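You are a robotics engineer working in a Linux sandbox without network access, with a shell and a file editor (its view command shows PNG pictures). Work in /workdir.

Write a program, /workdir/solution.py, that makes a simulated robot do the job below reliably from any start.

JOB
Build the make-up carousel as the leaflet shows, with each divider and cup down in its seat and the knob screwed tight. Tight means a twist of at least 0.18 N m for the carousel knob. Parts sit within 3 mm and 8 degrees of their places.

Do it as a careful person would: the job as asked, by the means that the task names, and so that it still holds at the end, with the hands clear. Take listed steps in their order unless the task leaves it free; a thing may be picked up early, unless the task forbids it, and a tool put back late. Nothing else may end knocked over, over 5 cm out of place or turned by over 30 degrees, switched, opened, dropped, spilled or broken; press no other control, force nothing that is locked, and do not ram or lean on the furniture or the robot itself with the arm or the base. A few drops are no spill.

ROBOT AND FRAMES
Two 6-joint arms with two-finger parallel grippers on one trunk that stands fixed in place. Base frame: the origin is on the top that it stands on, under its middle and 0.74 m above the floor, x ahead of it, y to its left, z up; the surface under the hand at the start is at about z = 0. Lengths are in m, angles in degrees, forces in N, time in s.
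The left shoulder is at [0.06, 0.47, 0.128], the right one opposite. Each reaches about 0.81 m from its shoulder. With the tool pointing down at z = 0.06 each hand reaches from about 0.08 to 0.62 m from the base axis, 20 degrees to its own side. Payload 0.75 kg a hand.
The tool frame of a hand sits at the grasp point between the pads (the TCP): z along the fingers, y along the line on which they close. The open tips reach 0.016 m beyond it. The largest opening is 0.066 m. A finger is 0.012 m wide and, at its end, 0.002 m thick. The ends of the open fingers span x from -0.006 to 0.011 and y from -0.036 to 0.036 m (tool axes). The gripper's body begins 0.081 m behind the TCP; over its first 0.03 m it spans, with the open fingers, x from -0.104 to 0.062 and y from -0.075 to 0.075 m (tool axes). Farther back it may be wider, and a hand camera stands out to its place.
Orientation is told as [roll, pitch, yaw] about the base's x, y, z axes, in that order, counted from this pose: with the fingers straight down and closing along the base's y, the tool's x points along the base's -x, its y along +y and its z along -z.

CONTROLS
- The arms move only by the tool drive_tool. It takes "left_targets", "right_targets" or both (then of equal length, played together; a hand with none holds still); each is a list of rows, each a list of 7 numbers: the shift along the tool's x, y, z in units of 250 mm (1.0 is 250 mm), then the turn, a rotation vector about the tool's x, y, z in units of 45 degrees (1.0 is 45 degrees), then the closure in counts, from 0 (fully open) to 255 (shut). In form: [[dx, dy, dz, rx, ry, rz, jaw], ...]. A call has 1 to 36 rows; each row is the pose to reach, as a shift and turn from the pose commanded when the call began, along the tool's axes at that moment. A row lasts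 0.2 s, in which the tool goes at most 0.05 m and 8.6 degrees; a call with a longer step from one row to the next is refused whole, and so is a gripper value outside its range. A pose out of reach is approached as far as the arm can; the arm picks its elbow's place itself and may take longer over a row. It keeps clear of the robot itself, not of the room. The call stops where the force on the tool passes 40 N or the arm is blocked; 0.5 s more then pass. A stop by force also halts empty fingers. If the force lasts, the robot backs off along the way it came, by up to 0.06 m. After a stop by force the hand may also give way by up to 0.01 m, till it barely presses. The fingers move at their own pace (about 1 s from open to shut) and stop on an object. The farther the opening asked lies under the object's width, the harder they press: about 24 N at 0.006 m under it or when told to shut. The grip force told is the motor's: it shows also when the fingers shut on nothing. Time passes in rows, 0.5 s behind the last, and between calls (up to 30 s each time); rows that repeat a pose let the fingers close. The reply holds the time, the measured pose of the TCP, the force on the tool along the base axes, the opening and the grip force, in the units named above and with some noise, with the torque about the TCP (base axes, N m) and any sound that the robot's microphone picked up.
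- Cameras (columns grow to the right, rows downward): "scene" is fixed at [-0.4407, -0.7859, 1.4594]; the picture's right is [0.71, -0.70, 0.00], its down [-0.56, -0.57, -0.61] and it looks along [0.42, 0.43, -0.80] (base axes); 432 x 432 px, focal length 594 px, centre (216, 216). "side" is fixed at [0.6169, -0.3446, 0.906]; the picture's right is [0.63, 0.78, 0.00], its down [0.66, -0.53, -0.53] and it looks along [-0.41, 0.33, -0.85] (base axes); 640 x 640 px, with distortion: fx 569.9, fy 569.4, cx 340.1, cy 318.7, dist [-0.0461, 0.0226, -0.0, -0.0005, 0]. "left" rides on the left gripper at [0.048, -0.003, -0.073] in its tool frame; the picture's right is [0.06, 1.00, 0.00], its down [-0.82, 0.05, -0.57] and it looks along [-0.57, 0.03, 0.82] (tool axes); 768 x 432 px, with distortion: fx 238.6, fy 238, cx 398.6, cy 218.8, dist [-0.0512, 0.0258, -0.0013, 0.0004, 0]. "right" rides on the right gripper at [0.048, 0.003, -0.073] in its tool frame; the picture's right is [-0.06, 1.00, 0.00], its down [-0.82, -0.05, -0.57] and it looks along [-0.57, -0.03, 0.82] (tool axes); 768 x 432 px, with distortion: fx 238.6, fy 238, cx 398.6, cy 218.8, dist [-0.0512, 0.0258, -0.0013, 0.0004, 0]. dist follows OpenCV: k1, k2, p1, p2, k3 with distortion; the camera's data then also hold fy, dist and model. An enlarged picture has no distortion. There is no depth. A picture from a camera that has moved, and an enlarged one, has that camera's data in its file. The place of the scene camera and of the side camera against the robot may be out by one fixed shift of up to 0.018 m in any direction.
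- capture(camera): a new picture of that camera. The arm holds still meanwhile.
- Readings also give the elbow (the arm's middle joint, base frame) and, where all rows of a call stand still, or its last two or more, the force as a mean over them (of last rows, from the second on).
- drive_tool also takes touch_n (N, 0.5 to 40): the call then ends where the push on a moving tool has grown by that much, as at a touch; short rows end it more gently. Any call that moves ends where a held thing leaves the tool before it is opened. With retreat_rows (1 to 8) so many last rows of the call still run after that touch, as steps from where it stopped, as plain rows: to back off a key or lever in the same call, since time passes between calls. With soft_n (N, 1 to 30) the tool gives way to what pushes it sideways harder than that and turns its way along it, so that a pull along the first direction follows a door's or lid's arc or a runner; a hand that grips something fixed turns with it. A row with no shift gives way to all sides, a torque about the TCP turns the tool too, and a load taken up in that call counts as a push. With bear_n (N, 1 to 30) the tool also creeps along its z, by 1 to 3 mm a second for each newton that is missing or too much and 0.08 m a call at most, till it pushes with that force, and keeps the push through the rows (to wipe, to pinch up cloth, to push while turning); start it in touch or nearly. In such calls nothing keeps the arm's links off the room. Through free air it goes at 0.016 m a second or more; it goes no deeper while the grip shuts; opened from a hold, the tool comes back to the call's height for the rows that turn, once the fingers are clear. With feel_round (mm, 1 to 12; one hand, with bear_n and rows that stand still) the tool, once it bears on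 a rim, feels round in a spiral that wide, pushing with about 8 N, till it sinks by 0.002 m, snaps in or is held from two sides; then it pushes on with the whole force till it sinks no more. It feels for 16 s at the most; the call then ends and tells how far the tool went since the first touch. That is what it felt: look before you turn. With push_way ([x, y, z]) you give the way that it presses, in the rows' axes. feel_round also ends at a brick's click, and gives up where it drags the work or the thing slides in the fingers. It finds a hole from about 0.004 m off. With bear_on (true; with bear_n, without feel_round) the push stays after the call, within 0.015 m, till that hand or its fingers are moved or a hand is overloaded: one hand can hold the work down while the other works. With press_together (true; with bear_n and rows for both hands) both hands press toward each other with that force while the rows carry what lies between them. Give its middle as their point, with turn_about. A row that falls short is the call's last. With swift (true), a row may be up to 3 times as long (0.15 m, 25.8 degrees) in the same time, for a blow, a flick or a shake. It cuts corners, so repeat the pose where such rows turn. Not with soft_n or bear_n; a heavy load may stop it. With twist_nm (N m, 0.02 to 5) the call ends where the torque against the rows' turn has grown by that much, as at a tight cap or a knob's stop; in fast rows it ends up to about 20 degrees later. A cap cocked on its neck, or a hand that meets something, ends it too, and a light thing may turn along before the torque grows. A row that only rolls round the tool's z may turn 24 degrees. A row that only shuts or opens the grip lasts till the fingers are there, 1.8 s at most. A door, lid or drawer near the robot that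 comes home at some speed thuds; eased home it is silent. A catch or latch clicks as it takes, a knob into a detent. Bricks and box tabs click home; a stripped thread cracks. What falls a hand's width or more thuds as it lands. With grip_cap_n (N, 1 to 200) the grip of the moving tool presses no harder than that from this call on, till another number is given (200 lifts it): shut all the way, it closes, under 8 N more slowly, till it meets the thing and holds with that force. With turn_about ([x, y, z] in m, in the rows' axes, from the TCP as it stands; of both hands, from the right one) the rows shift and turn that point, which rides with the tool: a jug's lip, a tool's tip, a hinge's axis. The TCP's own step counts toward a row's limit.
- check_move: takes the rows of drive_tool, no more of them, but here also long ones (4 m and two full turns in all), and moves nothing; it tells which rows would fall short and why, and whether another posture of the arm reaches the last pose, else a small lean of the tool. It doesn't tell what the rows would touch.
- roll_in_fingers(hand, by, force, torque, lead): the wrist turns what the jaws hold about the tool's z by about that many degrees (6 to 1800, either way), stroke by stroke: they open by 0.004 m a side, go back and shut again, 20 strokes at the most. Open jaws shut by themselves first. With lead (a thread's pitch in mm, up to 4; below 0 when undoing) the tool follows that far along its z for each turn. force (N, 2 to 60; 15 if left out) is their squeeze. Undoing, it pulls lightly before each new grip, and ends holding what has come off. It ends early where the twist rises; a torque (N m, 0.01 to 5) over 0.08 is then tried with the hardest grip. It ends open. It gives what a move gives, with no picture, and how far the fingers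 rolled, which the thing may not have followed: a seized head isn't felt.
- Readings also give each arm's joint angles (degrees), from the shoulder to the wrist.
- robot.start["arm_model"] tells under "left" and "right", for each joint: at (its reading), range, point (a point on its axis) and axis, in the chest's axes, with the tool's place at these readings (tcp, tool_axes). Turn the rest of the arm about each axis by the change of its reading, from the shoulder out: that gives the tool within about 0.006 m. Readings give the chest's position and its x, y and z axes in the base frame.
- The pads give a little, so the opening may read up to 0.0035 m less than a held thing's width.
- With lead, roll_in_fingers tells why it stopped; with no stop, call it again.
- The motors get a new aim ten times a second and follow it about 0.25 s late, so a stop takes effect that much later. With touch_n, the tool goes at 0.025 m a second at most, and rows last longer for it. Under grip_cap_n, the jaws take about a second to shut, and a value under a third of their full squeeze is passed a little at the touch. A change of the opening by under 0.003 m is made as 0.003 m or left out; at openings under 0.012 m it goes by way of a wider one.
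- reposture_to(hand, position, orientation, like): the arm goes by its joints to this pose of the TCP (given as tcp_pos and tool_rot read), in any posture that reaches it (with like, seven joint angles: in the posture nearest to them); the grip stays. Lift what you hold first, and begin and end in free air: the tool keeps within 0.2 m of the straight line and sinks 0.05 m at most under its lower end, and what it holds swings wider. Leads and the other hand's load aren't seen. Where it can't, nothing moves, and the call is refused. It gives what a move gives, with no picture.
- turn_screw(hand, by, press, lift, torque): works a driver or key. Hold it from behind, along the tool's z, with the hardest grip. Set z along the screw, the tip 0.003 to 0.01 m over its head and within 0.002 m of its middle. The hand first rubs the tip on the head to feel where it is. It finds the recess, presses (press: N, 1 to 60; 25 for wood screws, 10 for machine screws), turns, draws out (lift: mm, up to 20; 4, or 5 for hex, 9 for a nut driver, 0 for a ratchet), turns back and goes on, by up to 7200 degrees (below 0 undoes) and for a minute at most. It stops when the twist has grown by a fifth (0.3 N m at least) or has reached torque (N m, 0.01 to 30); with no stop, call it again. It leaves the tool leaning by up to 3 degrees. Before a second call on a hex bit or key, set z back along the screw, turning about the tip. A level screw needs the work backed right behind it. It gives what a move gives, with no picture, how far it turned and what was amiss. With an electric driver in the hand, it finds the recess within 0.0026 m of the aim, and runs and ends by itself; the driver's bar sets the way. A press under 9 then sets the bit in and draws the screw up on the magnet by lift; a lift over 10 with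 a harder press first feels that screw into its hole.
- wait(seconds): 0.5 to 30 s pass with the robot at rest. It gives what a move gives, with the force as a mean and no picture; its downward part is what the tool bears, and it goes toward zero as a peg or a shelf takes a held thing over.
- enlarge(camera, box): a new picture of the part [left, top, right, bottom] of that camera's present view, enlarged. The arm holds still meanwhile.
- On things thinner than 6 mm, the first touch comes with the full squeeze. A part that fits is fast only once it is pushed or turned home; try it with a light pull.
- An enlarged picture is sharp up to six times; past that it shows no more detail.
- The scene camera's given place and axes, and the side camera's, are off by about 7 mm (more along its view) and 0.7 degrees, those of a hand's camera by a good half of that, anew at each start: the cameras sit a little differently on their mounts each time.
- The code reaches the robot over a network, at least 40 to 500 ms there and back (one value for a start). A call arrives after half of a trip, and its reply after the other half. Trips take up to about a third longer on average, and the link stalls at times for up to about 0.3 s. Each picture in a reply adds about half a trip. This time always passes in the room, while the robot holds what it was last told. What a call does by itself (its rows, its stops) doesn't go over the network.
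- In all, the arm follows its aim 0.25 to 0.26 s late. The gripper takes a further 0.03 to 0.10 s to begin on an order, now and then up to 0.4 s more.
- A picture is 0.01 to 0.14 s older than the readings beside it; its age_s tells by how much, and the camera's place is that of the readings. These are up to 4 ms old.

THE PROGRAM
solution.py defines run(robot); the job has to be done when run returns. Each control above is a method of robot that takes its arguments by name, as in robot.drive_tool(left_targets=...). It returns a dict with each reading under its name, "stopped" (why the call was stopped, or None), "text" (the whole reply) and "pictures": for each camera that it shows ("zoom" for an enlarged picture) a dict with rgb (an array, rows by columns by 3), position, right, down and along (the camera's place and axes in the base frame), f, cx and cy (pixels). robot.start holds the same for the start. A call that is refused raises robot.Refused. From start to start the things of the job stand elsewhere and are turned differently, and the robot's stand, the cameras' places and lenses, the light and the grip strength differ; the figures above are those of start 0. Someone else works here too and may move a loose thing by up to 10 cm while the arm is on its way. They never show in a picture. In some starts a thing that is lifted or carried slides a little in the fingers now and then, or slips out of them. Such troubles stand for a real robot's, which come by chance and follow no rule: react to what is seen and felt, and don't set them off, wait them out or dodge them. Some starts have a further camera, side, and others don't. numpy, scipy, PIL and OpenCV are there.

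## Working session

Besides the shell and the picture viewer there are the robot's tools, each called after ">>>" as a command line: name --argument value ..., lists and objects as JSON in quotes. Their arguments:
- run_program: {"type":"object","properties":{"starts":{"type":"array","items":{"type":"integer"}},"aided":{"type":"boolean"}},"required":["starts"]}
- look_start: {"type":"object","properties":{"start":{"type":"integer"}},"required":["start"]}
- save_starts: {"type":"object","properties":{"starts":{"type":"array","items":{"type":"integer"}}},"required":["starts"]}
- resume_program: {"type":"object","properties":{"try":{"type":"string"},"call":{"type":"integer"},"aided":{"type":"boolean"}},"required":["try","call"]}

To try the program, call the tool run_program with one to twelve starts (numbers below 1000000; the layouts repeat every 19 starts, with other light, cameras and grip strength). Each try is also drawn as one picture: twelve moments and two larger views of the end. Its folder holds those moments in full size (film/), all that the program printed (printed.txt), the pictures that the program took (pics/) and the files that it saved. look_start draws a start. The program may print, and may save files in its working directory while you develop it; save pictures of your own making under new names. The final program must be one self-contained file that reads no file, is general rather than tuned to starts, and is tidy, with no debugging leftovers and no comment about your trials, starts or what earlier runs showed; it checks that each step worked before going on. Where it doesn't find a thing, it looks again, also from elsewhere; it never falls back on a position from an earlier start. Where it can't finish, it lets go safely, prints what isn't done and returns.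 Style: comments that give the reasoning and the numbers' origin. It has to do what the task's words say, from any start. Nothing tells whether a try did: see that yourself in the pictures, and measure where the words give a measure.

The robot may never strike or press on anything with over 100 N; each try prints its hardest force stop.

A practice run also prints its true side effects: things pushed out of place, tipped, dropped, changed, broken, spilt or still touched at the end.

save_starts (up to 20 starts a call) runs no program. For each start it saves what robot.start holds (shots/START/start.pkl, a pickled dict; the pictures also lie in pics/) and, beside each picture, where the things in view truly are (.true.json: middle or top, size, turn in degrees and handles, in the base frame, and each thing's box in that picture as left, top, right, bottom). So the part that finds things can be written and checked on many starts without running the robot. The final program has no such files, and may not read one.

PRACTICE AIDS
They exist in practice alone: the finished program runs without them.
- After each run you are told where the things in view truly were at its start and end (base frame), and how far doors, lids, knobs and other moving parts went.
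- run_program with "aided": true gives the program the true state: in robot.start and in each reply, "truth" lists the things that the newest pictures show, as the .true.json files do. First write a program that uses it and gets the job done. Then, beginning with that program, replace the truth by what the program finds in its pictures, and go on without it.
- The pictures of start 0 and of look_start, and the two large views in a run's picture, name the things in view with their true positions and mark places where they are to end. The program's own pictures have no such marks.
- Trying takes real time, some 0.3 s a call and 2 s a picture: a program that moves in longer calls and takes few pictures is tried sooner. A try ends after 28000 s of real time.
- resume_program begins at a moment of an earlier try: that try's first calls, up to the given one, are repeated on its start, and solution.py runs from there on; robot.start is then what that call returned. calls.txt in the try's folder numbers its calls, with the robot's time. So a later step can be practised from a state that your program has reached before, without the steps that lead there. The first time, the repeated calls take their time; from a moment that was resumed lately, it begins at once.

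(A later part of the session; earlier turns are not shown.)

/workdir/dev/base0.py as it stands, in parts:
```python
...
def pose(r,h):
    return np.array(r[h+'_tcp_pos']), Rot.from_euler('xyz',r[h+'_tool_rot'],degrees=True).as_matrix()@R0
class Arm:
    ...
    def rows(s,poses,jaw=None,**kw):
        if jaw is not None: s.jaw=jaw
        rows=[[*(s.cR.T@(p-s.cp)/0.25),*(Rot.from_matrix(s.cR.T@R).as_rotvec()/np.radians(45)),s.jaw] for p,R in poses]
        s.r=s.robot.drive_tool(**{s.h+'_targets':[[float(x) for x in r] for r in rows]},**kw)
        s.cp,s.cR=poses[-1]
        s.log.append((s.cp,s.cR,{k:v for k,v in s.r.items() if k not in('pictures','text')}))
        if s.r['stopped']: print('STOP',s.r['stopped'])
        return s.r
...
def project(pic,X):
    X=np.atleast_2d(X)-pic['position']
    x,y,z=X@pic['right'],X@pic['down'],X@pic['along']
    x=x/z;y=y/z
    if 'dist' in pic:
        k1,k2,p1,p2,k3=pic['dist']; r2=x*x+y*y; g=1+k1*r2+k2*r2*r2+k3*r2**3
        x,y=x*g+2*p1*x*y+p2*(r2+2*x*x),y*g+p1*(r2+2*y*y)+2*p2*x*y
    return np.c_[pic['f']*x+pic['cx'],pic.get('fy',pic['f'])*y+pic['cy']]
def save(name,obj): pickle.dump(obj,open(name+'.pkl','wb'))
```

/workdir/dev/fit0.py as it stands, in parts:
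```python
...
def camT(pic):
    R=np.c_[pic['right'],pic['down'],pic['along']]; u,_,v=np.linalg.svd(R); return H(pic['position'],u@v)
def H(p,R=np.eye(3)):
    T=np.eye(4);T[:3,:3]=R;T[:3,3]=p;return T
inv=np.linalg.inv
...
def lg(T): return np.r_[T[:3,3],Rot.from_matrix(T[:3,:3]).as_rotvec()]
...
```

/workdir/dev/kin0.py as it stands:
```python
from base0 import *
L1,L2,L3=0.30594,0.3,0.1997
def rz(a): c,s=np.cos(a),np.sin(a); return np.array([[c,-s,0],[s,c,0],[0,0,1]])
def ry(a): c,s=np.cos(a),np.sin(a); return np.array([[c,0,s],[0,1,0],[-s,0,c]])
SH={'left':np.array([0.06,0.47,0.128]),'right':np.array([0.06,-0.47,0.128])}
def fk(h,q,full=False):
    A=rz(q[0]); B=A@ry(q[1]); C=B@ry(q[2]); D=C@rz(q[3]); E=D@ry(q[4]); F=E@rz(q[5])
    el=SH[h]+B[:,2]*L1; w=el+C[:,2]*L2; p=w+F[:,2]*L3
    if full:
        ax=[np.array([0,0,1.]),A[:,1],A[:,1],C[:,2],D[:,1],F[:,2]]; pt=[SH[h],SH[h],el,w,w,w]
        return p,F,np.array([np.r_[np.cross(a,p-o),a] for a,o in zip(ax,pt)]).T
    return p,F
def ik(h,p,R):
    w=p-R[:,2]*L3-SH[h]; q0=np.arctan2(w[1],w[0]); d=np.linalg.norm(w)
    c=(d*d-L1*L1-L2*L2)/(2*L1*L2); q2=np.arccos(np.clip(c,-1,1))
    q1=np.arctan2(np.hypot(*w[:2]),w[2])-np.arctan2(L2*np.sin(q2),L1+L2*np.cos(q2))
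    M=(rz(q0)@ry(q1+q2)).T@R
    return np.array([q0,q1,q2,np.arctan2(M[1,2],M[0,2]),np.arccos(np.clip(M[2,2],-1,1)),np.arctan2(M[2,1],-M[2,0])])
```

View /workdir/pics/a.png

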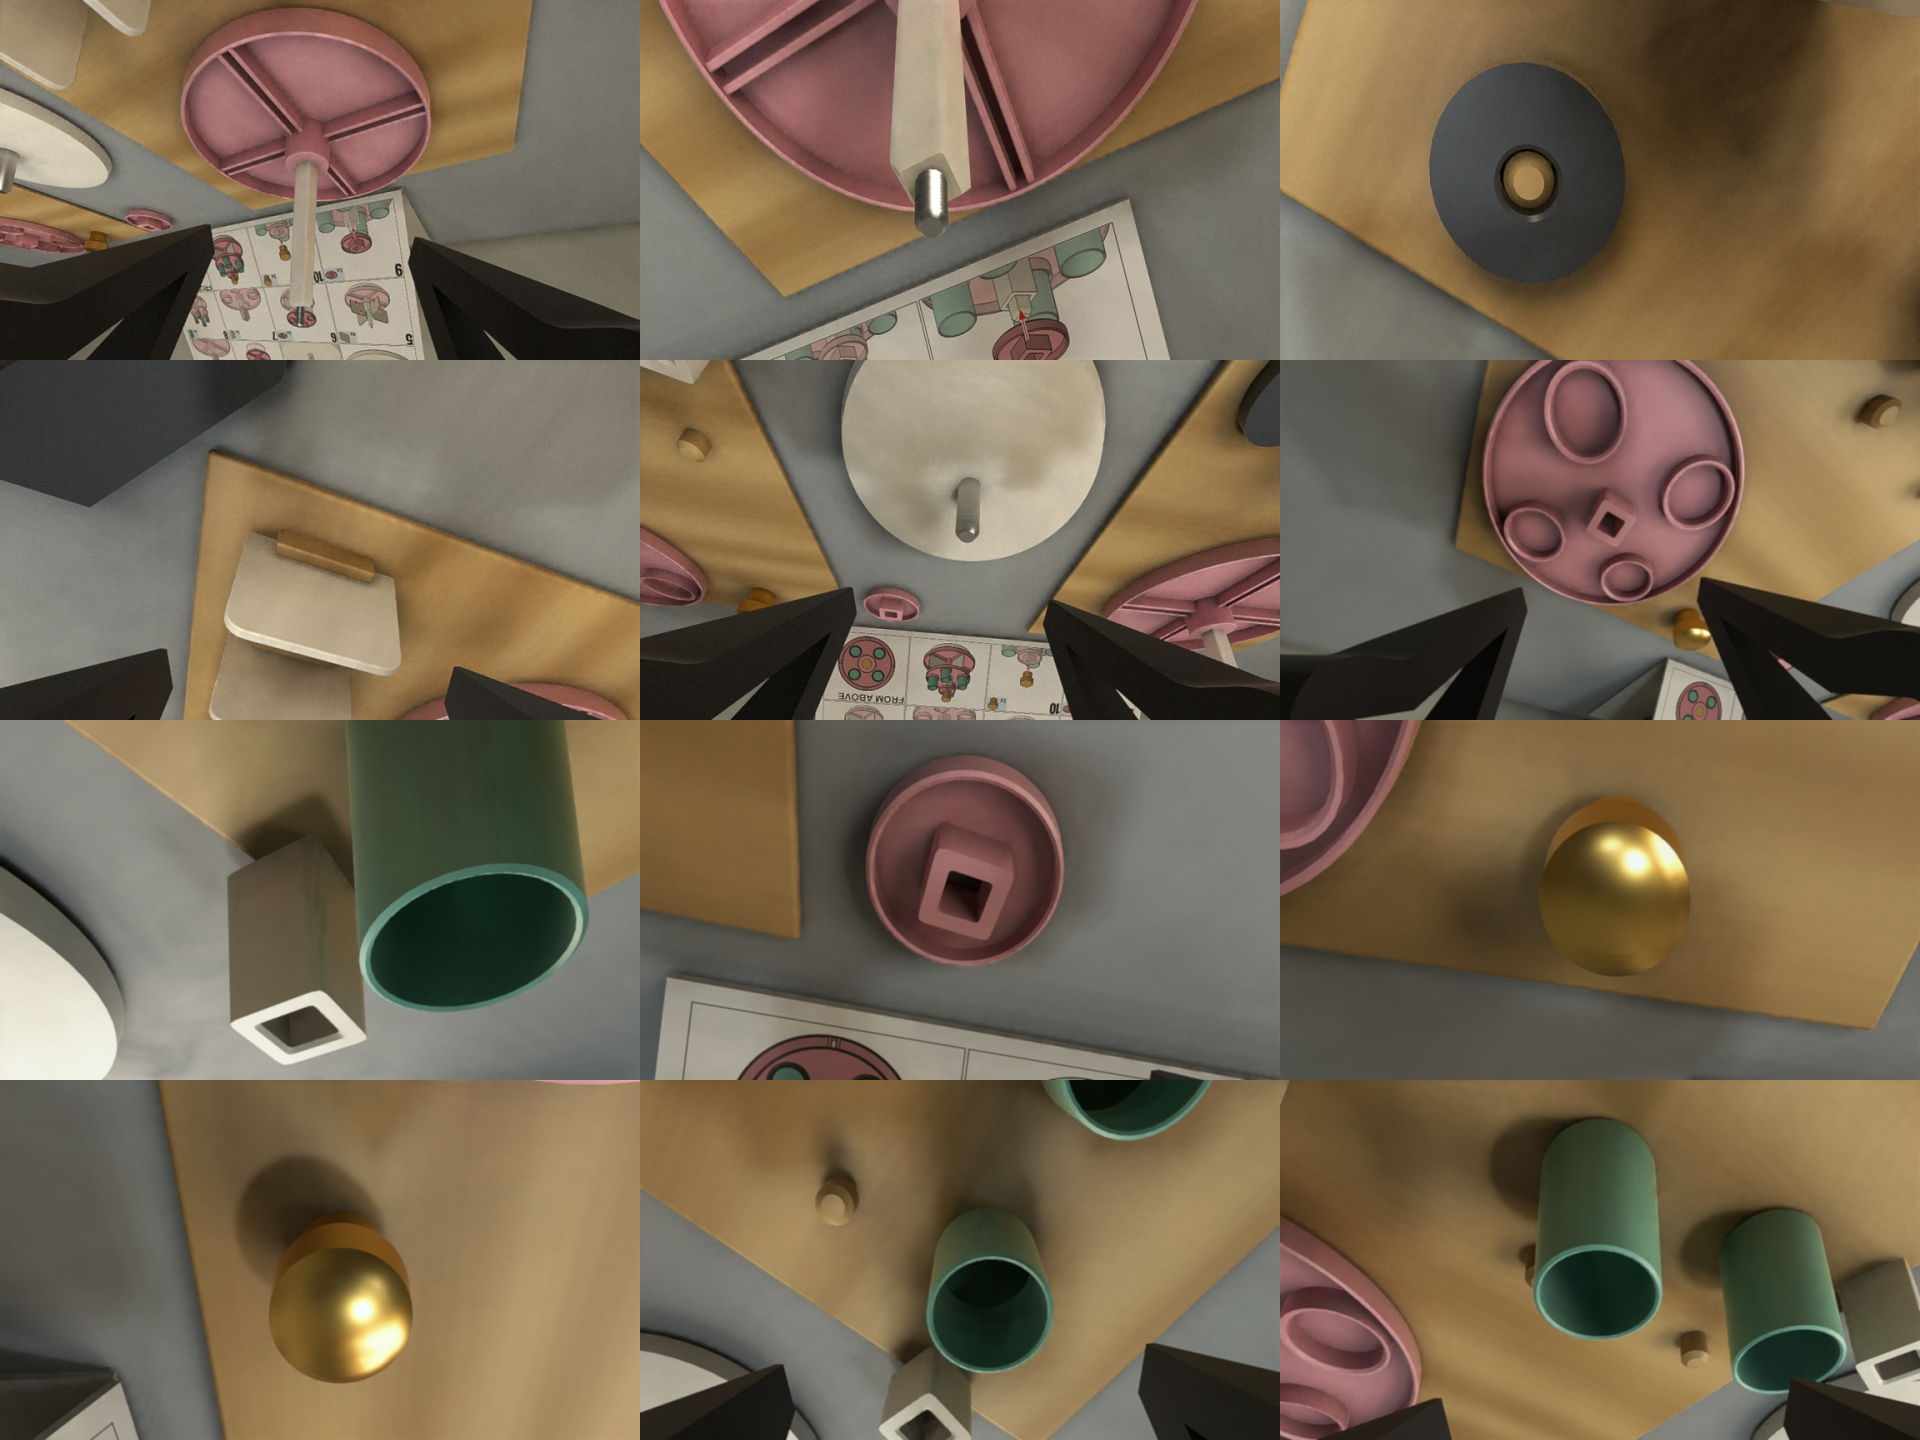

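View /workdir/pics/b.png

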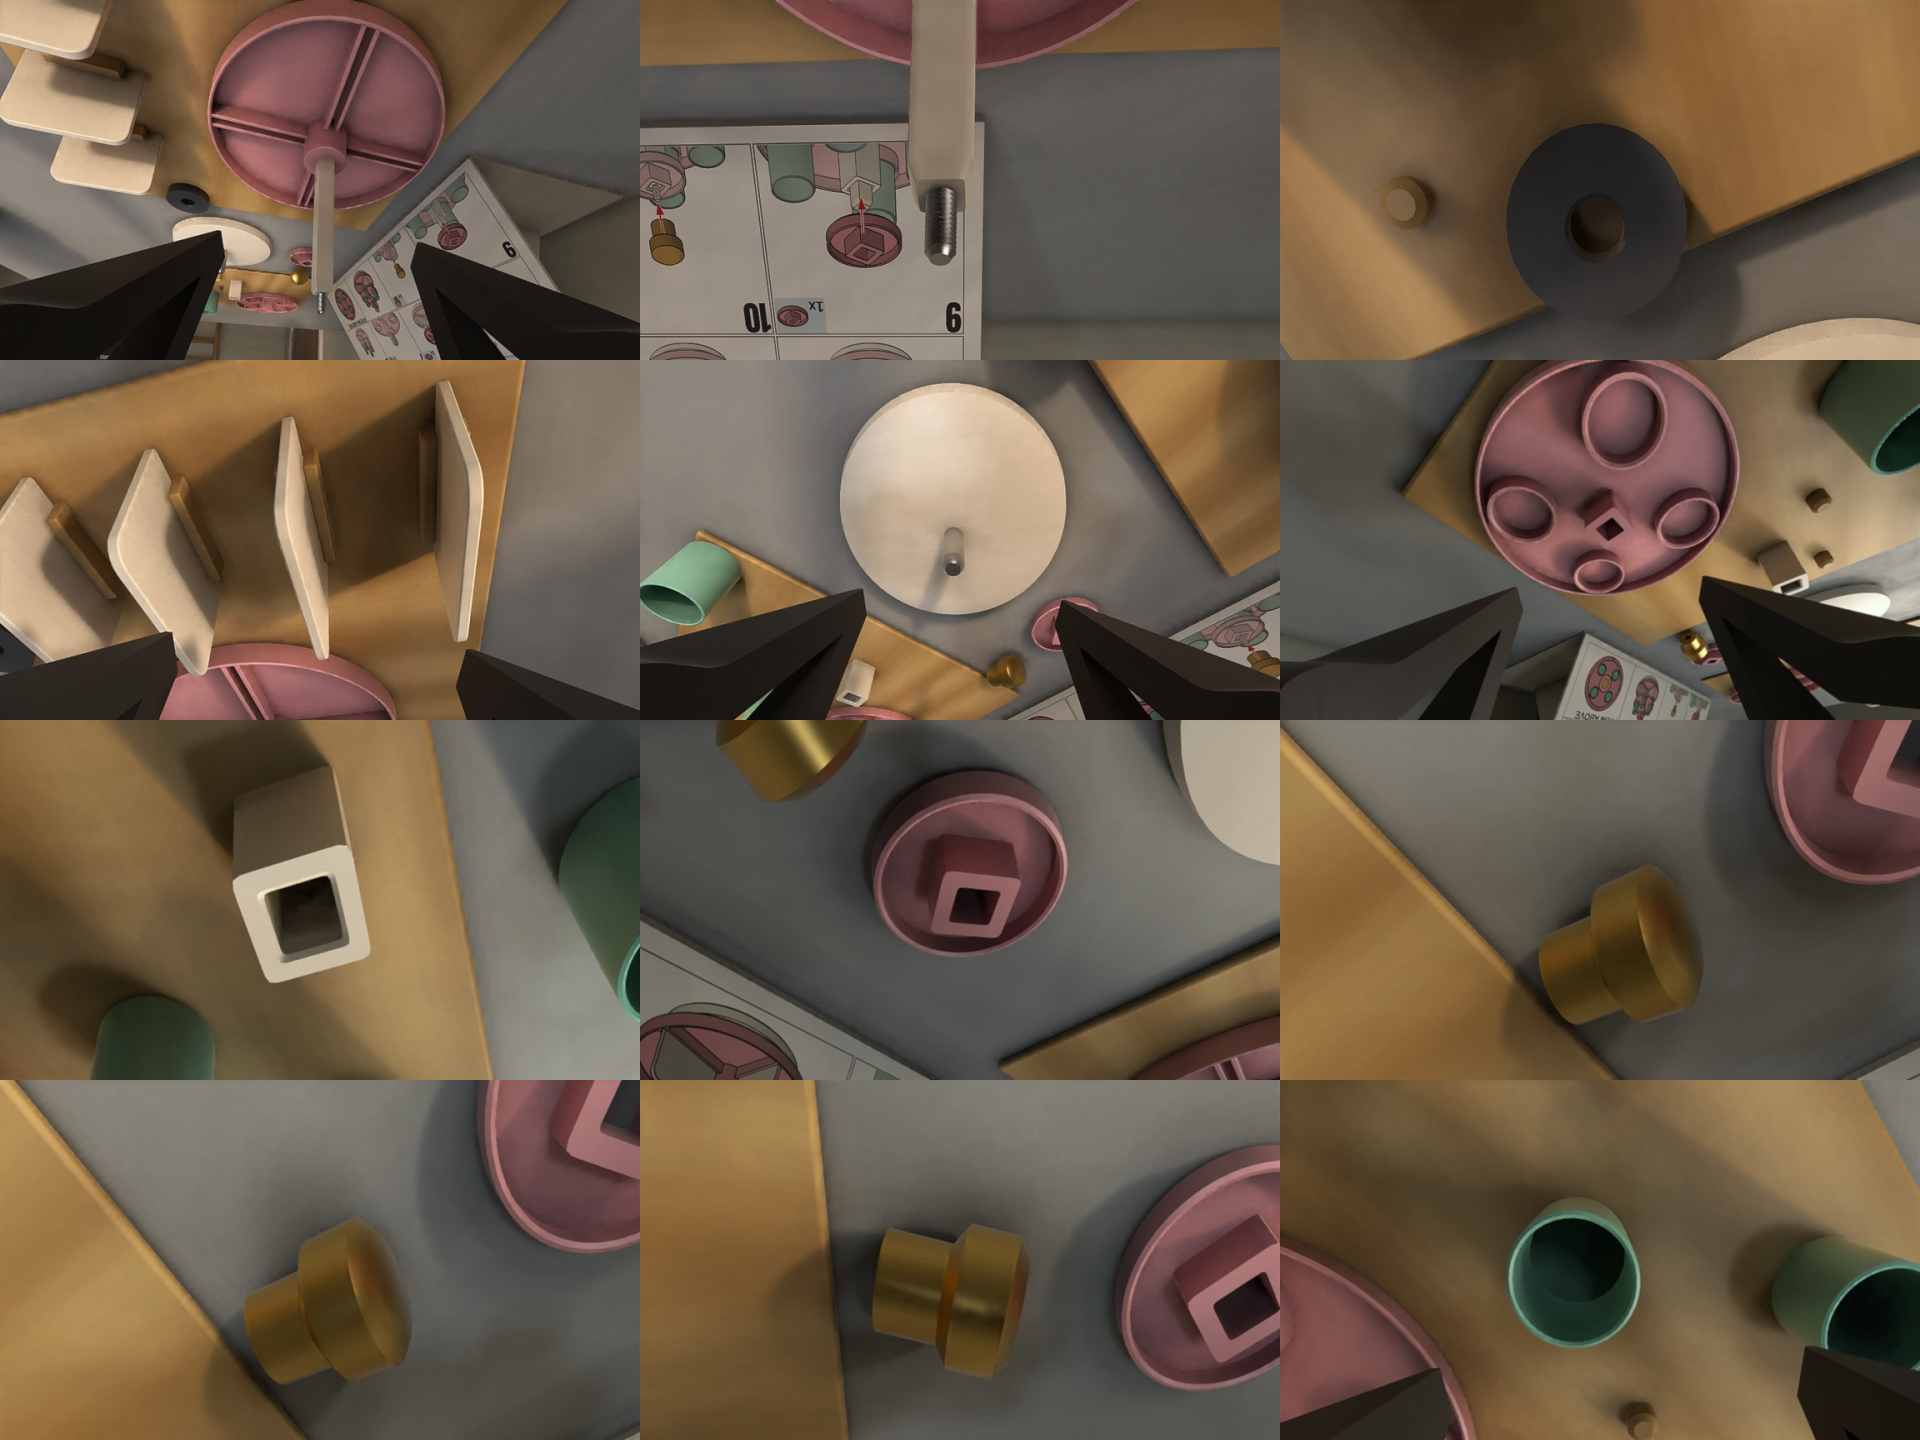

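```bash
cd /workdir; cat > solution.py <<'E'
import sys; sys.path.insert(0,'/workdir/dev')
from fit0 import *
np.set_printoptions(precision=2,suppress=True,linewidth=200)
class A2:
    def __init__(s,robot,h):
        s.robot=robot;s.h=h;s.r=robot.start;s.jaw=0
        s.cmd=H(*pose(s.r,h)); s.q=ik(h,*pose(s.r,h))
        s.up=np.radians([.3,.55,.3,.3,.3,.3]); s.dn=-np.radians([.3,.6,.85,.3,.3,.3]); s.log=[]
    def send(s,Q):
        for i in range(0,len(Q),36):
            Ts=[H(*fk(s.h,q)) for q in Q[i:i+36]]
            rows=[[*map(float,lg(inv(s.cmd)@T)/([.25]*3+[np.pi/4]*3)),s.jaw] for T in Ts]
            s.r=s.robot.drive_tool(**{s.h+'_targets':rows}); s.cmd=Ts[-1]
            if s.r['stopped']: print('STOP',s.r['stopped'])
        s.q=ik(s.h,*pose(s.r,s.h))
    def step(s,goal,n=1,rel=True,hold=2):
        q0=s.q.copy(); d=goal-q0; sg=np.clip(d/np.radians(.04),-1,1); mid=(s.up+s.dn)/2; off=mid+sg*(s.up-s.dn)/2
        Q=[q0+d*k/n+off for k in range(1,n+1)]; Q+=[Q[-1]]*hold+[goal+mid]*rel
        s.send(Q); e=goal-s.q
        s.log.append((goal,q0,off,s.q.copy(),s.r['time'],n,rel,hold,s.r[s.h+'_force'],s.r[s.h+'_moment']))
        mv=(s.q-q0)*np.sign(d)>np.radians(.06); g=np.where(mv,.6,np.where(abs(d)>np.radians(.06),.6,0))
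        s.up+=g*e*(d>0); s.dn+=g*e*(d<0)
        return (fk(s.h,s.q)[0]-fk(s.h,goal)[0])*1e3
    def go(s,p,R,it=1,**k):
        g=ik(s.h,np.array(p),R); n=int(np.degrees(abs(g-s.q)).max()/2.5)+1; out=[s.step(g,n,**k)]
        for i in range(it-1): out.append(s.step(g,1,**k))
        return np.array(out)
def run(robot):
    L=A2(robot,'left'); R_=A2(robot,'right'); pics=[]
    L.go([.25,.4,.3],R0)
    c=np.array([.33,.02,0]); az=np.degrees(np.arctan2(*(c-SH['right'])[1::-1])); R=Rz(az+10)@Ry(-28)@R0
    for rel,hold in((True,2),(False,0),(True,3)):
        R_.go([.3,-.15,.25],R0)
        print(rel,hold,R_.go(c+[0,0,.22],R,4,rel=rel,hold=hold).tolist().__repr__()[:0]); 
        print(np.array([(fk('right',l[3])[0]-fk('right',l[0])[0])*1e3 for l in R_.log[-4:]]).T)
        print(np.array([R_.go(c+[0,0,z],R,rel=rel,hold=hold)[0] for z in(.21,.205,.2,.195,.19,.18,.17,.15,.13,.11,.13,.15,.2)]).T)
        print(np.array([R_.go(c+[dx*1e-3,dy*1e-3,.2],R,rel=rel,hold=hold)[0] for dx,dy in((1,0),(2,0),(2,1),(0,1),(0,0),(-1,-1),(3,3),(0,0))]).T)
        print(np.degrees(R_.up),np.degrees(R_.dn))
    save('log',R_.log)
    sd=robot.start['pictures']['side']; al=np.array(sd['along']); 
    p=np.array([.38,-.2,.3]); v=p-np.array(sd['position']); v/=np.linalg.norm(v)
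    z=np.array([.5,.6,0]); z-=v*(z@v); z/=np.linalg.norm(z)
    for x,jaw in((v,0),(v,255),(np.cross(v,z),255),(-np.cross(v,z),255)):
        R=np.c_[x,np.cross(z,x),z]; R_.jaw=jaw
        try: R_.robot.reposture_to(hand='right',position=list(p),orientation=list(Rot.from_matrix(R@R0).as_euler('xyz',degrees=True)))
        except robot.Refused as e: print('ref',e); continue
        r=robot.drive_tool(right_targets=[[0]*6+[jaw]]*6)
        u,w=project(sd,p-z*.08)[0]
        pics.append((robot.enlarge(camera='side',box=[int(u-125),int(w-125),int(u+125),int(w+125)])['pictures']['zoom'],r))
    own=[]
    for h in('left','right'):
      for jaw in(0,60,120,180,255):
        r=robot.drive_tool(**{h+'_targets':[[0]*6+[jaw]]*6})
        own.append((h,jaw,robot.capture(camera=h)['pictures'][h],robot.enlarge(camera=h,box=[240,110,560,290])['pictures']['zoom'],r)); print(h,jaw,r[h+'_finger_gap'])
    save('pics',(pics,own))
E
```

```text
(no output)
```

>>> run_program --starts '[0]'

```text
start 0: the program ran to its end; ended at 232 s after 121 calls; force stops 0; side effects: none; picture: runs/008_start0/film.png
truly, at the start (base frame, m): carousel foot middle [0.33, 0.024, 0.026], turned -95.0 degrees; glide ring middle [0.259, 0.141, 0.011], turned -18.0 degrees; turntable tray middle [0.391, 0.27, 0.079], turned -87.0 degrees; carousel divider middle [0.231, 0.373, 0.035], turned 3.0 degrees; carousel divider middle [0.233, 0.324, 0.035], turned 3.0 degrees; carousel divider middle [0.235, 0.274, 0.035], turned 3.0 degrees; carousel divider middle [0.238, 0.224, 0.035], turned 3.0 degrees; carousel sleeve middle [0.275, -0.087, 0.023], turned -70.0 degrees; cup tray middle [0.408, -0.257, 0.016], turned -90.0 degrees; brush cup middle [0.181, -0.156, 0.027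], turned 139.0 degrees; brush cup middle [0.258, -0.153, 0.029], turned -70.0 degrees; brush cup middle [0.221, -0.249, 0.029], turned 169.0 degrees; brush cup middle [0.225, -0.377, 0.023], turned 96.0 degrees; carousel sleeve middle [0.422, -0.15, 0.023], turned 131.0 degrees; ring dish middle [0.471, -0.064, 0.013], turned -179.0 degrees; carousel knob middle [0.482, 0.049, 0.016], turned 162.0 degrees
truly, at the end (base frame, m): carousel foot middle [0.33, 0.024, 0.026], turned -95.0 degrees; glide ring middle [0.259, 0.141, 0.011], turned -18.0 degrees; turntable tray middle [0.391, 0.27, 0.079], turned -87.0 degrees; carousel divider middle [0.231, 0.373, 0.035], turned 3.0 degrees; carousel divider middle [0.233, 0.324, 0.035], turned 3.0 degrees; carousel divider middle [0.235, 0.274, 0.035], turned 3.0 degrees; carousel divider middle [0.238, 0.224, 0.035], turned 3.0 degrees; carousel sleeve middle [0.275, -0.087, 0.023], turned -70.0 degrees; cup tray middle [0.408, -0.257, 0.016], turned -90.0 degrees; brush cup middle [0.181, -0.156, 0.027], turned 139.0 degrees; brush cup middle [0.258, -0.153, 0.029], turned -70.0 degrees; brush cup middle [0.221, -0.249, 0.029], turned 169.0 degrees; brush cup middle [0.225, -0.377, 0.023], turned 96.0 degrees; carousel sleeve middle [0.422, -0.15, 0.023], turned 131.0 degrees; ring dish middle [0.471, -0.064, 0.013], turned -179.0 degrees; carousel knob middle [0.482, 0.049, 0.016], turned 162.0 degrees
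True 2 
[[ 0.1  0.7 -1.3  0.4]
 [ 1.7 -0.3  1.6 -0.5]
 [ 1.4 -1.4 -1.8 -2. ]]
[[-0.   0.4  0.8 -0.5 -0.7  0.3  0.7  0.8  0.5  0.3 -0.5  0.6  1.2]
 [-2.  -0.6  0.2  0.4 -1.2 -0.5  0.7  0.9 -0.1  0.6  0.  -0.8  2. ]
 [-2.8 -0.8  3.4  1.8  1.4  0.6 -1.7  1.  -1.4  1.6 -3.5 -2.1  0.3]]
[[-0.  -1.6 -0.6  0.9  0.5 -1.1 -1.7 -0.1]
 [ 1.9  0.1 -1.5 -0.   0.1  0.5 -1.2 -1.1]
 [ 0.5  1.  -3.   2.3  0.3 -0.7 -1.1  0. ]]
[-0.01  0.56  0.1   0.25 -0.02 -0.13] [-0.3  -1.07 -0.58  0.3  -0.22 -0.08]
False 0 
[[ 0.2 -0.6 -0.3  0. ]
 [ 0.8 -0.9 -0.6  0.3]
 [-0.5 -1.5 -1.1  0.1]]
[[ 0.7  0.4  0.5 -0.8  1.2  1.4  1.2  0.1 -0.2 -0.6 -0.3 -1.6  0. ]
 [ 1.5  0.2  0.2  0.2 -0.9  0.  -0.8 -0.4 -0.8 -0.8  0.6  0.   1.5]
 [ 5.2 -0.9  0.2 -0.4 -0.9 -0.2 -2.4 -2.1  1.   0.2 -2.1 -0.3 -0.8]]
[[-0.2 -0.9  1.   2.  -1.1  0.1 -1.2 -1.3]
 [-1.6 -0.1  1.2 -0.6 -0.5 -0.  -0.8 -1.6]
 [-2.1  0.2  1.  -0.8 -0.7  1.2 -0.2 -1.2]]
[0.08 0.76 0.32 0.48 0.2  0.06] [-0.16 -1.24 -1.21  0.11 -0.43 -0.15]
True 3 
[[ 0.6 -0.5  0.2 -0.2]
 [ 4.5  2.  -0.5  0.2]
 [-1.  -2.1  0.9  1.8]]
[[ 1.2 -0.2  0.5  1.   0.2 -0.7  0.4 -0.3 -0.4  0.8 -0.5  0.7 -0.2]
 [-0.2 -1.7 -0.4  0.9 -0.4  0.1 -1.   0.4 -0.3 -0.2  0.   0.3 -0.7]
 [ 0.3 -3.   2.1  0.5  0.9  0.   0.8  1.4  0.1  1.5  0.6 -1.  -1.9]]
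[[ 1.   0.5  0.6 -0.1 -0.5 -0.  -0.2  1. ]
 [ 0.6 -0.2  0.2 -0.2  1.5  0.1  0.3 -0.1]
 [ 1.   0.6 -0.7 -3.7 -1.5  0.8  0.1 -0.3]]
[ 0.11  0.28  0.44  0.17 -0.13  0.04] [-0.12 -1.35 -0.32 -0.02 -0.06  0.05]
left 0 0.0661
left 60 0.05
left 120 0.035
left 180 0.0189
left 255 0.0
right 0 0.0661
right 60 0.05
right 120 0.035
right 180 0.0189
right 255 0.0
```

```bash
cd /workdir; cat > dev/t7.py <<'E'
from fit0 import *
np.set_printoptions(precision=2,suppress=True,linewidth=200,floatmode='fixed')
L=pickle.load(open('../runs/008_start0/log.pkl','rb'))
t0=0
for goal,q0,off,q,t,n,rel,hold,F,M in L[:52]:
    print(f'{t-t0:4.1f} {n:2d} {int(rel)}{hold}','d',np.degrees(goal-q0)[:5],'off',np.degrees(off)[:5],'cmd-q',np.degrees(goal+off-q)[:5]); t0=t
E
cd dev; python3 t7.py; python3 - <<'E'
import pickle,cv2,numpy as np
pics,own=pickle.load(open('/workdir/runs/008_start0/pics.pkl','rb'))
print(len(pics),[p['rgb'].shape for p,r in pics],{k:v for k,v in own[0][3].items() if k!='rgb'},{k:v for k,v in own[0][2].items() if k!='rgb'})
g=lambda im:(255*(im[:,:,::-1]/255)**0.55).astype(np.uint8)
cv2.imwrite('/workdir/pics/o.png',np.hstack([g(p['rgb']) for p,r in pics]))
E
```

```text
 7.4  4 12 d [ 1.18 -7.76  3.77  0.10  3.05] off [ 0.30 -0.60  0.30  0.30  0.30] cmd-q [ 0.22 -0.46  0.13  0.28  0.19]
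 7.0 27 12 d [  5.94  13.94  -9.98   6.16 -31.44] off [ 0.25  0.55 -0.85  0.29 -0.30] cmd-q [ 0.14  0.34 -0.32  0.40 -0.39]
 1.9  1 12 d [-0.11 -0.21  0.53  0.11 -0.09] off [-0.30 -0.51  0.20  0.35 -0.36] cmd-q [-0.21 -0.67  0.24  0.32 -0.45]
 1.8  1 12 d [ 0.09 -0.16  0.04 -0.04 -0.10] off [ 0.19 -0.61  0.22 -0.27 -0.41] cmd-q [-0.03 -0.69 -0.03 -0.22  0.03]
 2.0  1 12 d [-0.22 -0.08 -0.25  0.05  0.45] off [-0.25 -0.66 -0.53  0.33  0.23] cmd-q [-0.13 -0.75 -0.71  0.16  0.26]
 1.8  1 12 d [ 0.12 -0.15  1.82 -0.07 -1.90] off [ 0.05 -0.71  0.07 -0.27 -0.15] cmd-q [ 0.09 -0.64 -0.42 -0.04 -0.19]
 2.0  1 12 d [ 0.03  0.07  0.47  0.28 -0.99] off [ 0.05  0.43 -0.22  0.23 -0.17] cmd-q [ 0.05  0.45 -0.39  0.44 -0.09]
 1.7  1 12 d [-0.00  0.05  0.76  0.27 -0.86] off [-0.05  0.44 -0.32  0.36 -0.12] cmd-q [-0.03  0.55  0.06  0.48 -0.28]
 1.9  1 12 d [ 0.02  0.15  1.28  0.19 -1.09] off [ 0.02  0.44 -0.10  0.43 -0.22] cmd-q [ 0.01  0.55  0.02  0.25 -0.28]
 1.8  1 12 d [-0.01  0.16  0.99 -0.12 -0.98] off [-0.07  0.51 -0.02 -0.13 -0.25] cmd-q [-0.07  0.69  0.02 -0.10 -0.68]
 1.8  1 12 d [-0.00  0.34  1.71  0.16 -2.24] off [-0.05  0.62  0.00  0.32 -0.51] cmd-q [-0.03  0.83 -0.28  0.39 -0.22]
 1.8  1 12 d [ 0.03  0.43  1.30  0.21 -1.49] off [ 0.03  0.74 -0.17  0.36 -0.34] cmd-q [ 0.04  0.57 -0.25  0.39  0.03]
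 2.1  2 12 d [ 0.01  0.45  2.79  0.33 -3.11] off [-0.02  0.64 -0.22  0.38 -0.12] cmd-q [ 0.02  0.43  0.30  0.35 -0.44]
 2.0  2 12 d [ 0.04  0.65  3.07  0.33 -3.70] off [ 0.07  0.51  0.10  0.36 -0.31] cmd-q [ 0.08  0.32  0.19  0.51 -0.39]
 2.0  2 12 d [ 0.01  0.87  2.34  0.55 -3.36] off [-0.01  0.40  0.15  0.45 -0.36] cmd-q [-0.01  0.46  0.31  0.42 -0.37]
 2.1  2 12 d [ 0.00 -1.00 -2.09 -0.44  3.26] off [-0.04 -0.67 -0.64 -0.11  0.25] cmd-q [-0.04 -1.08 -0.51 -0.27 -0.01]
 2.1  2 12 d [ 0.01 -1.26 -2.42 -0.51  3.11] off [-0.03 -0.92 -0.56 -0.21  0.09] cmd-q [-0.08 -1.09 -0.56  0.32 -0.03]
 2.3  4 12 d [-0.05 -1.27 -7.89 -0.17  8.80] off [-0.18 -1.02 -0.56  0.11  0.02] cmd-q [-0.24 -1.44  0.12  0.32 -0.10]
 1.9  1 12 d [-0.17 -0.31  0.51  0.26 -0.04] off [-0.18 -1.27  0.25  0.43 -0.37] cmd-q [-0.18 -1.47  0.55  0.12 -0.24]
 1.8  1 12 d [-0.11 -0.08  0.13 -0.26  0.20] off [-0.18 -1.39  0.43  0.23 -0.05] cmd-q [-0.31 -1.11  0.11  0.16  0.17]
 1.8  1 12 d [-0.06  0.48 -0.62 -0.11  0.32] off [-0.26  0.44 -0.15  0.19  0.08] cmd-q [-0.25  0.44 -0.57  0.27  0.00]
 1.9  1 12 d [ 0.21 -0.22 -0.07 -0.02 -0.23] off [ 0.07 -1.22 -0.41  0.24 -0.29] cmd-q [ 0.12 -1.09 -0.27  0.34 -0.23]
 1.8  1 12 d [-0.02 -0.06  0.43  0.14 -0.04] off [-0.15 -1.14  0.24  0.25 -0.25] cmd-q [-0.13 -1.14  0.26  0.29 -0.16]
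 1.8  1 12 d [ 0.07 -0.30  0.49  0.03 -0.08] off [ 0.10 -1.14  0.25  0.28 -0.20] cmd-q [-0.08 -1.10  0.06  0.44 -0.01]
 1.8  1 12 d [-0.35  1.25 -2.09  0.21  0.89] off [-0.25  0.44 -0.32  0.27  0.03] cmd-q [-0.33  0.64 -0.75  0.24 -0.05]
 1.8  1 12 d [ 0.05 -0.71  1.00 -0.07 -0.61] off [-0.01 -1.12  0.14  0.30 -0.09] cmd-q [ 0.05 -1.03  0.07  0.30 -0.31]
 7.0 27 12 d [ -5.96 -13.67   5.86  -6.39  34.93] off [-0.30 -1.07  0.10  0.30 -0.02] cmd-q [-0.05 -0.68  0.06 -0.23  0.48]
 6.4 27 00 d [  6.26  14.18  -9.84   5.65 -30.84] off [-0.01  0.56 -0.58  0.25 -0.22] cmd-q [-0.05  0.46 -0.56  0.31 -0.03]
 1.3  1 00 d [-0.04 -0.10  0.02  0.05  0.19] off [-0.15 -0.83 -0.06  0.29  0.28] cmd-q [-0.14 -0.95 -0.01  0.27 -0.17]
 1.2  1 00 d [ 0.01 -0.11  0.04 -0.02 -0.45] off [-0.08 -0.90  0.08  0.07 -0.11] cmd-q [-0.07 -0.96  0.05  0.06 -0.34]
 1.2  1 00 d [ 0.01 -0.06 -0.02 -0.01 -0.23] off [-0.07 -0.94 -0.43  0.09 -0.24] cmd-q [-0.07 -0.93 -0.45  0.03 -0.14]
 1.2  1 00 d [-0.00 -0.05  1.98  0.05 -1.82] off [-0.09 -0.93  0.06  0.28 -0.18] cmd-q [-0.11 -1.04  1.09  0.31 -0.69]
 1.2  1 00 d [-0.02 -0.10  1.98  0.09 -1.46] off [-0.12 -0.93  0.68  0.28 -0.49] cmd-q [-0.12 -1.01  0.63  0.35 -0.34]
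 1.2  1 00 d [-0.00 -0.05  0.87  0.13 -0.79] off [-0.09 -0.98  0.65  0.32 -0.40] cmd-q [-0.12 -0.98  0.65  0.50 -0.26]
 1.5  1 00 d [-0.02  0.04  0.90  0.24 -0.79] off [-0.13  0.44  0.65  0.43 -0.32] cmd-q [-0.07  0.30  0.87 -0.01 -0.69]
 1.2  1 00 d [ 0.06 -0.09  1.09 -0.38 -1.29] off [-0.03 -0.98  0.78 -0.02 -0.54] cmd-q [ 0.01 -1.10  0.90  0.34 -0.77]
 1.3  1 00 d [ 0.05  0.03  1.78  0.49 -2.04] off [-0.00  0.29  0.85  0.16 -0.68] cmd-q [ 0.09  0.28  0.77  0.24 -0.36]
 1.2  1 00 d [ 0.09  0.21  1.49  0.22 -1.46] off [-0.00  0.41  0.80  0.21 -0.48] cmd-q [ 0.08  0.28  0.61  0.41 -0.32]
 1.4  2 00 d [ 0.09  0.49  2.69  0.51 -3.32] off [ 0.05  0.33  0.69  0.33 -0.39] cmd-q [-0.00  0.22  0.51  0.60 -0.25]
 1.4  2 00 d [-0.05  0.75  2.37  0.62 -3.24] off [-0.11  0.27  0.58  0.49 -0.31] cmd-q [-0.09  0.36  0.69  0.54 -0.71]
 1.5  2 00 d [ 0.02  1.16  2.35  0.45 -3.68] off [-0.01  0.32  0.65  0.52 -0.55] cmd-q [-0.06  0.49  0.46  0.68 -0.59]
 1.4  2 00 d [-0.05 -0.91 -2.43 -0.25  3.23] off [-0.10 -1.05 -0.57  0.20  0.01] cmd-q [-0.25 -1.25 -0.63  0.51  0.24]
 1.4  2 00 d [-0.15 -1.05 -2.61 -0.04  3.60] off [-0.10 -1.17 -0.60  0.39  0.15] cmd-q [-0.21 -0.98 -0.99  0.24  0.42]
 1.8  4 00 d [-0.11 -0.91 -8.28 -0.84  9.20] off [-0.16 -1.06 -0.84  0.39  0.31] cmd-q [-0.01 -1.38 -0.53 -0.36  0.26]
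 1.2  1 00 d [ 0.05 -0.20  0.13 -0.69  0.02] off [-0.01 -1.25  0.53 -0.06  0.09] cmd-q [ 0.03 -1.13  0.04 -0.00  0.17]
 1.2  1 00 d [-0.06  0.23 -0.67  0.11  0.16] off [-0.07  0.42 -0.65  0.62  0.28] cmd-q [-0.10  0.45 -0.63  0.48  0.09]
 1.3  1 00 d [ 0.04  0.22 -0.27 -0.18 -0.09] off [-0.02  0.44 -0.64 -0.03 -0.57] cmd-q [-0.02  0.46 -0.64  0.03 -0.07]
 1.2  1 00 d [ 0.21 -0.21  0.36 -0.04  0.35] off [-0.01 -1.18  0.24  0.01  0.17] cmd-q [ 0.17 -1.20  0.09  0.06  0.45]
 1.2  1 00 d [ 0.12 -0.21  0.15  0.09  0.19] off [ 0.10 -1.19  0.15  0.53  0.34] cmd-q [ 0.07 -1.34  0.40  0.44 -0.30]
 1.4  1 00 d [ 0.01 -0.45  0.72 -0.10 -0.81] off [ 0.03 -1.28  0.30  0.04 -0.27] cmd-q [ 0.08 -1.30  0.56 -0.06 -0.53]
 1.2  1 00 d [-0.12  1.20 -1.64 -0.06  0.44] off [-0.07  0.45 -0.64 -0.02 -0.04] cmd-q [-0.22  0.97 -1.59  0.19  0.74]
 1.2  1 00 d [-0.02 -0.39  0.48  0.18  0.26] off [-0.09 -1.29  0.45  0.48  0.43] cmd-q [-0.12 -1.20  0.23  0.49  0.04]
4 [(640, 640, 3), (640, 640, 3), (640, 640, 3), (640, 640, 3)] {'position': array([0.2013, 0.3989, 0.373 ]), 'right': array([-0.06  ,  0.9981, -0.0136]), 'down': array([0.8142, 0.0568, 0.5779]), 'along': array([ 0.5775,  0.0237, -0.816 ]), 'f': 560.2, 'cx': 380.8, 'cy': 262.4, 'age_s': 0.053} {'position': array([0.2013, 0.3989, 0.373 ]), 'right': array([-0.06  ,  0.9981, -0.0136]), 'down': array([0.8142, 0.0568, 0.5779]), 'along': array([ 0.5775,  0.0237, -0.816 ]), 'f': 238.6, 'cx': 398.6, 'cy': 218.8, 'fy': 238.0, 'dist': array([-0.0512,  0.0258, -0.0013,  0.0004,  0.    ]), 'model': 'radial', 'age_s': 0.032}
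```

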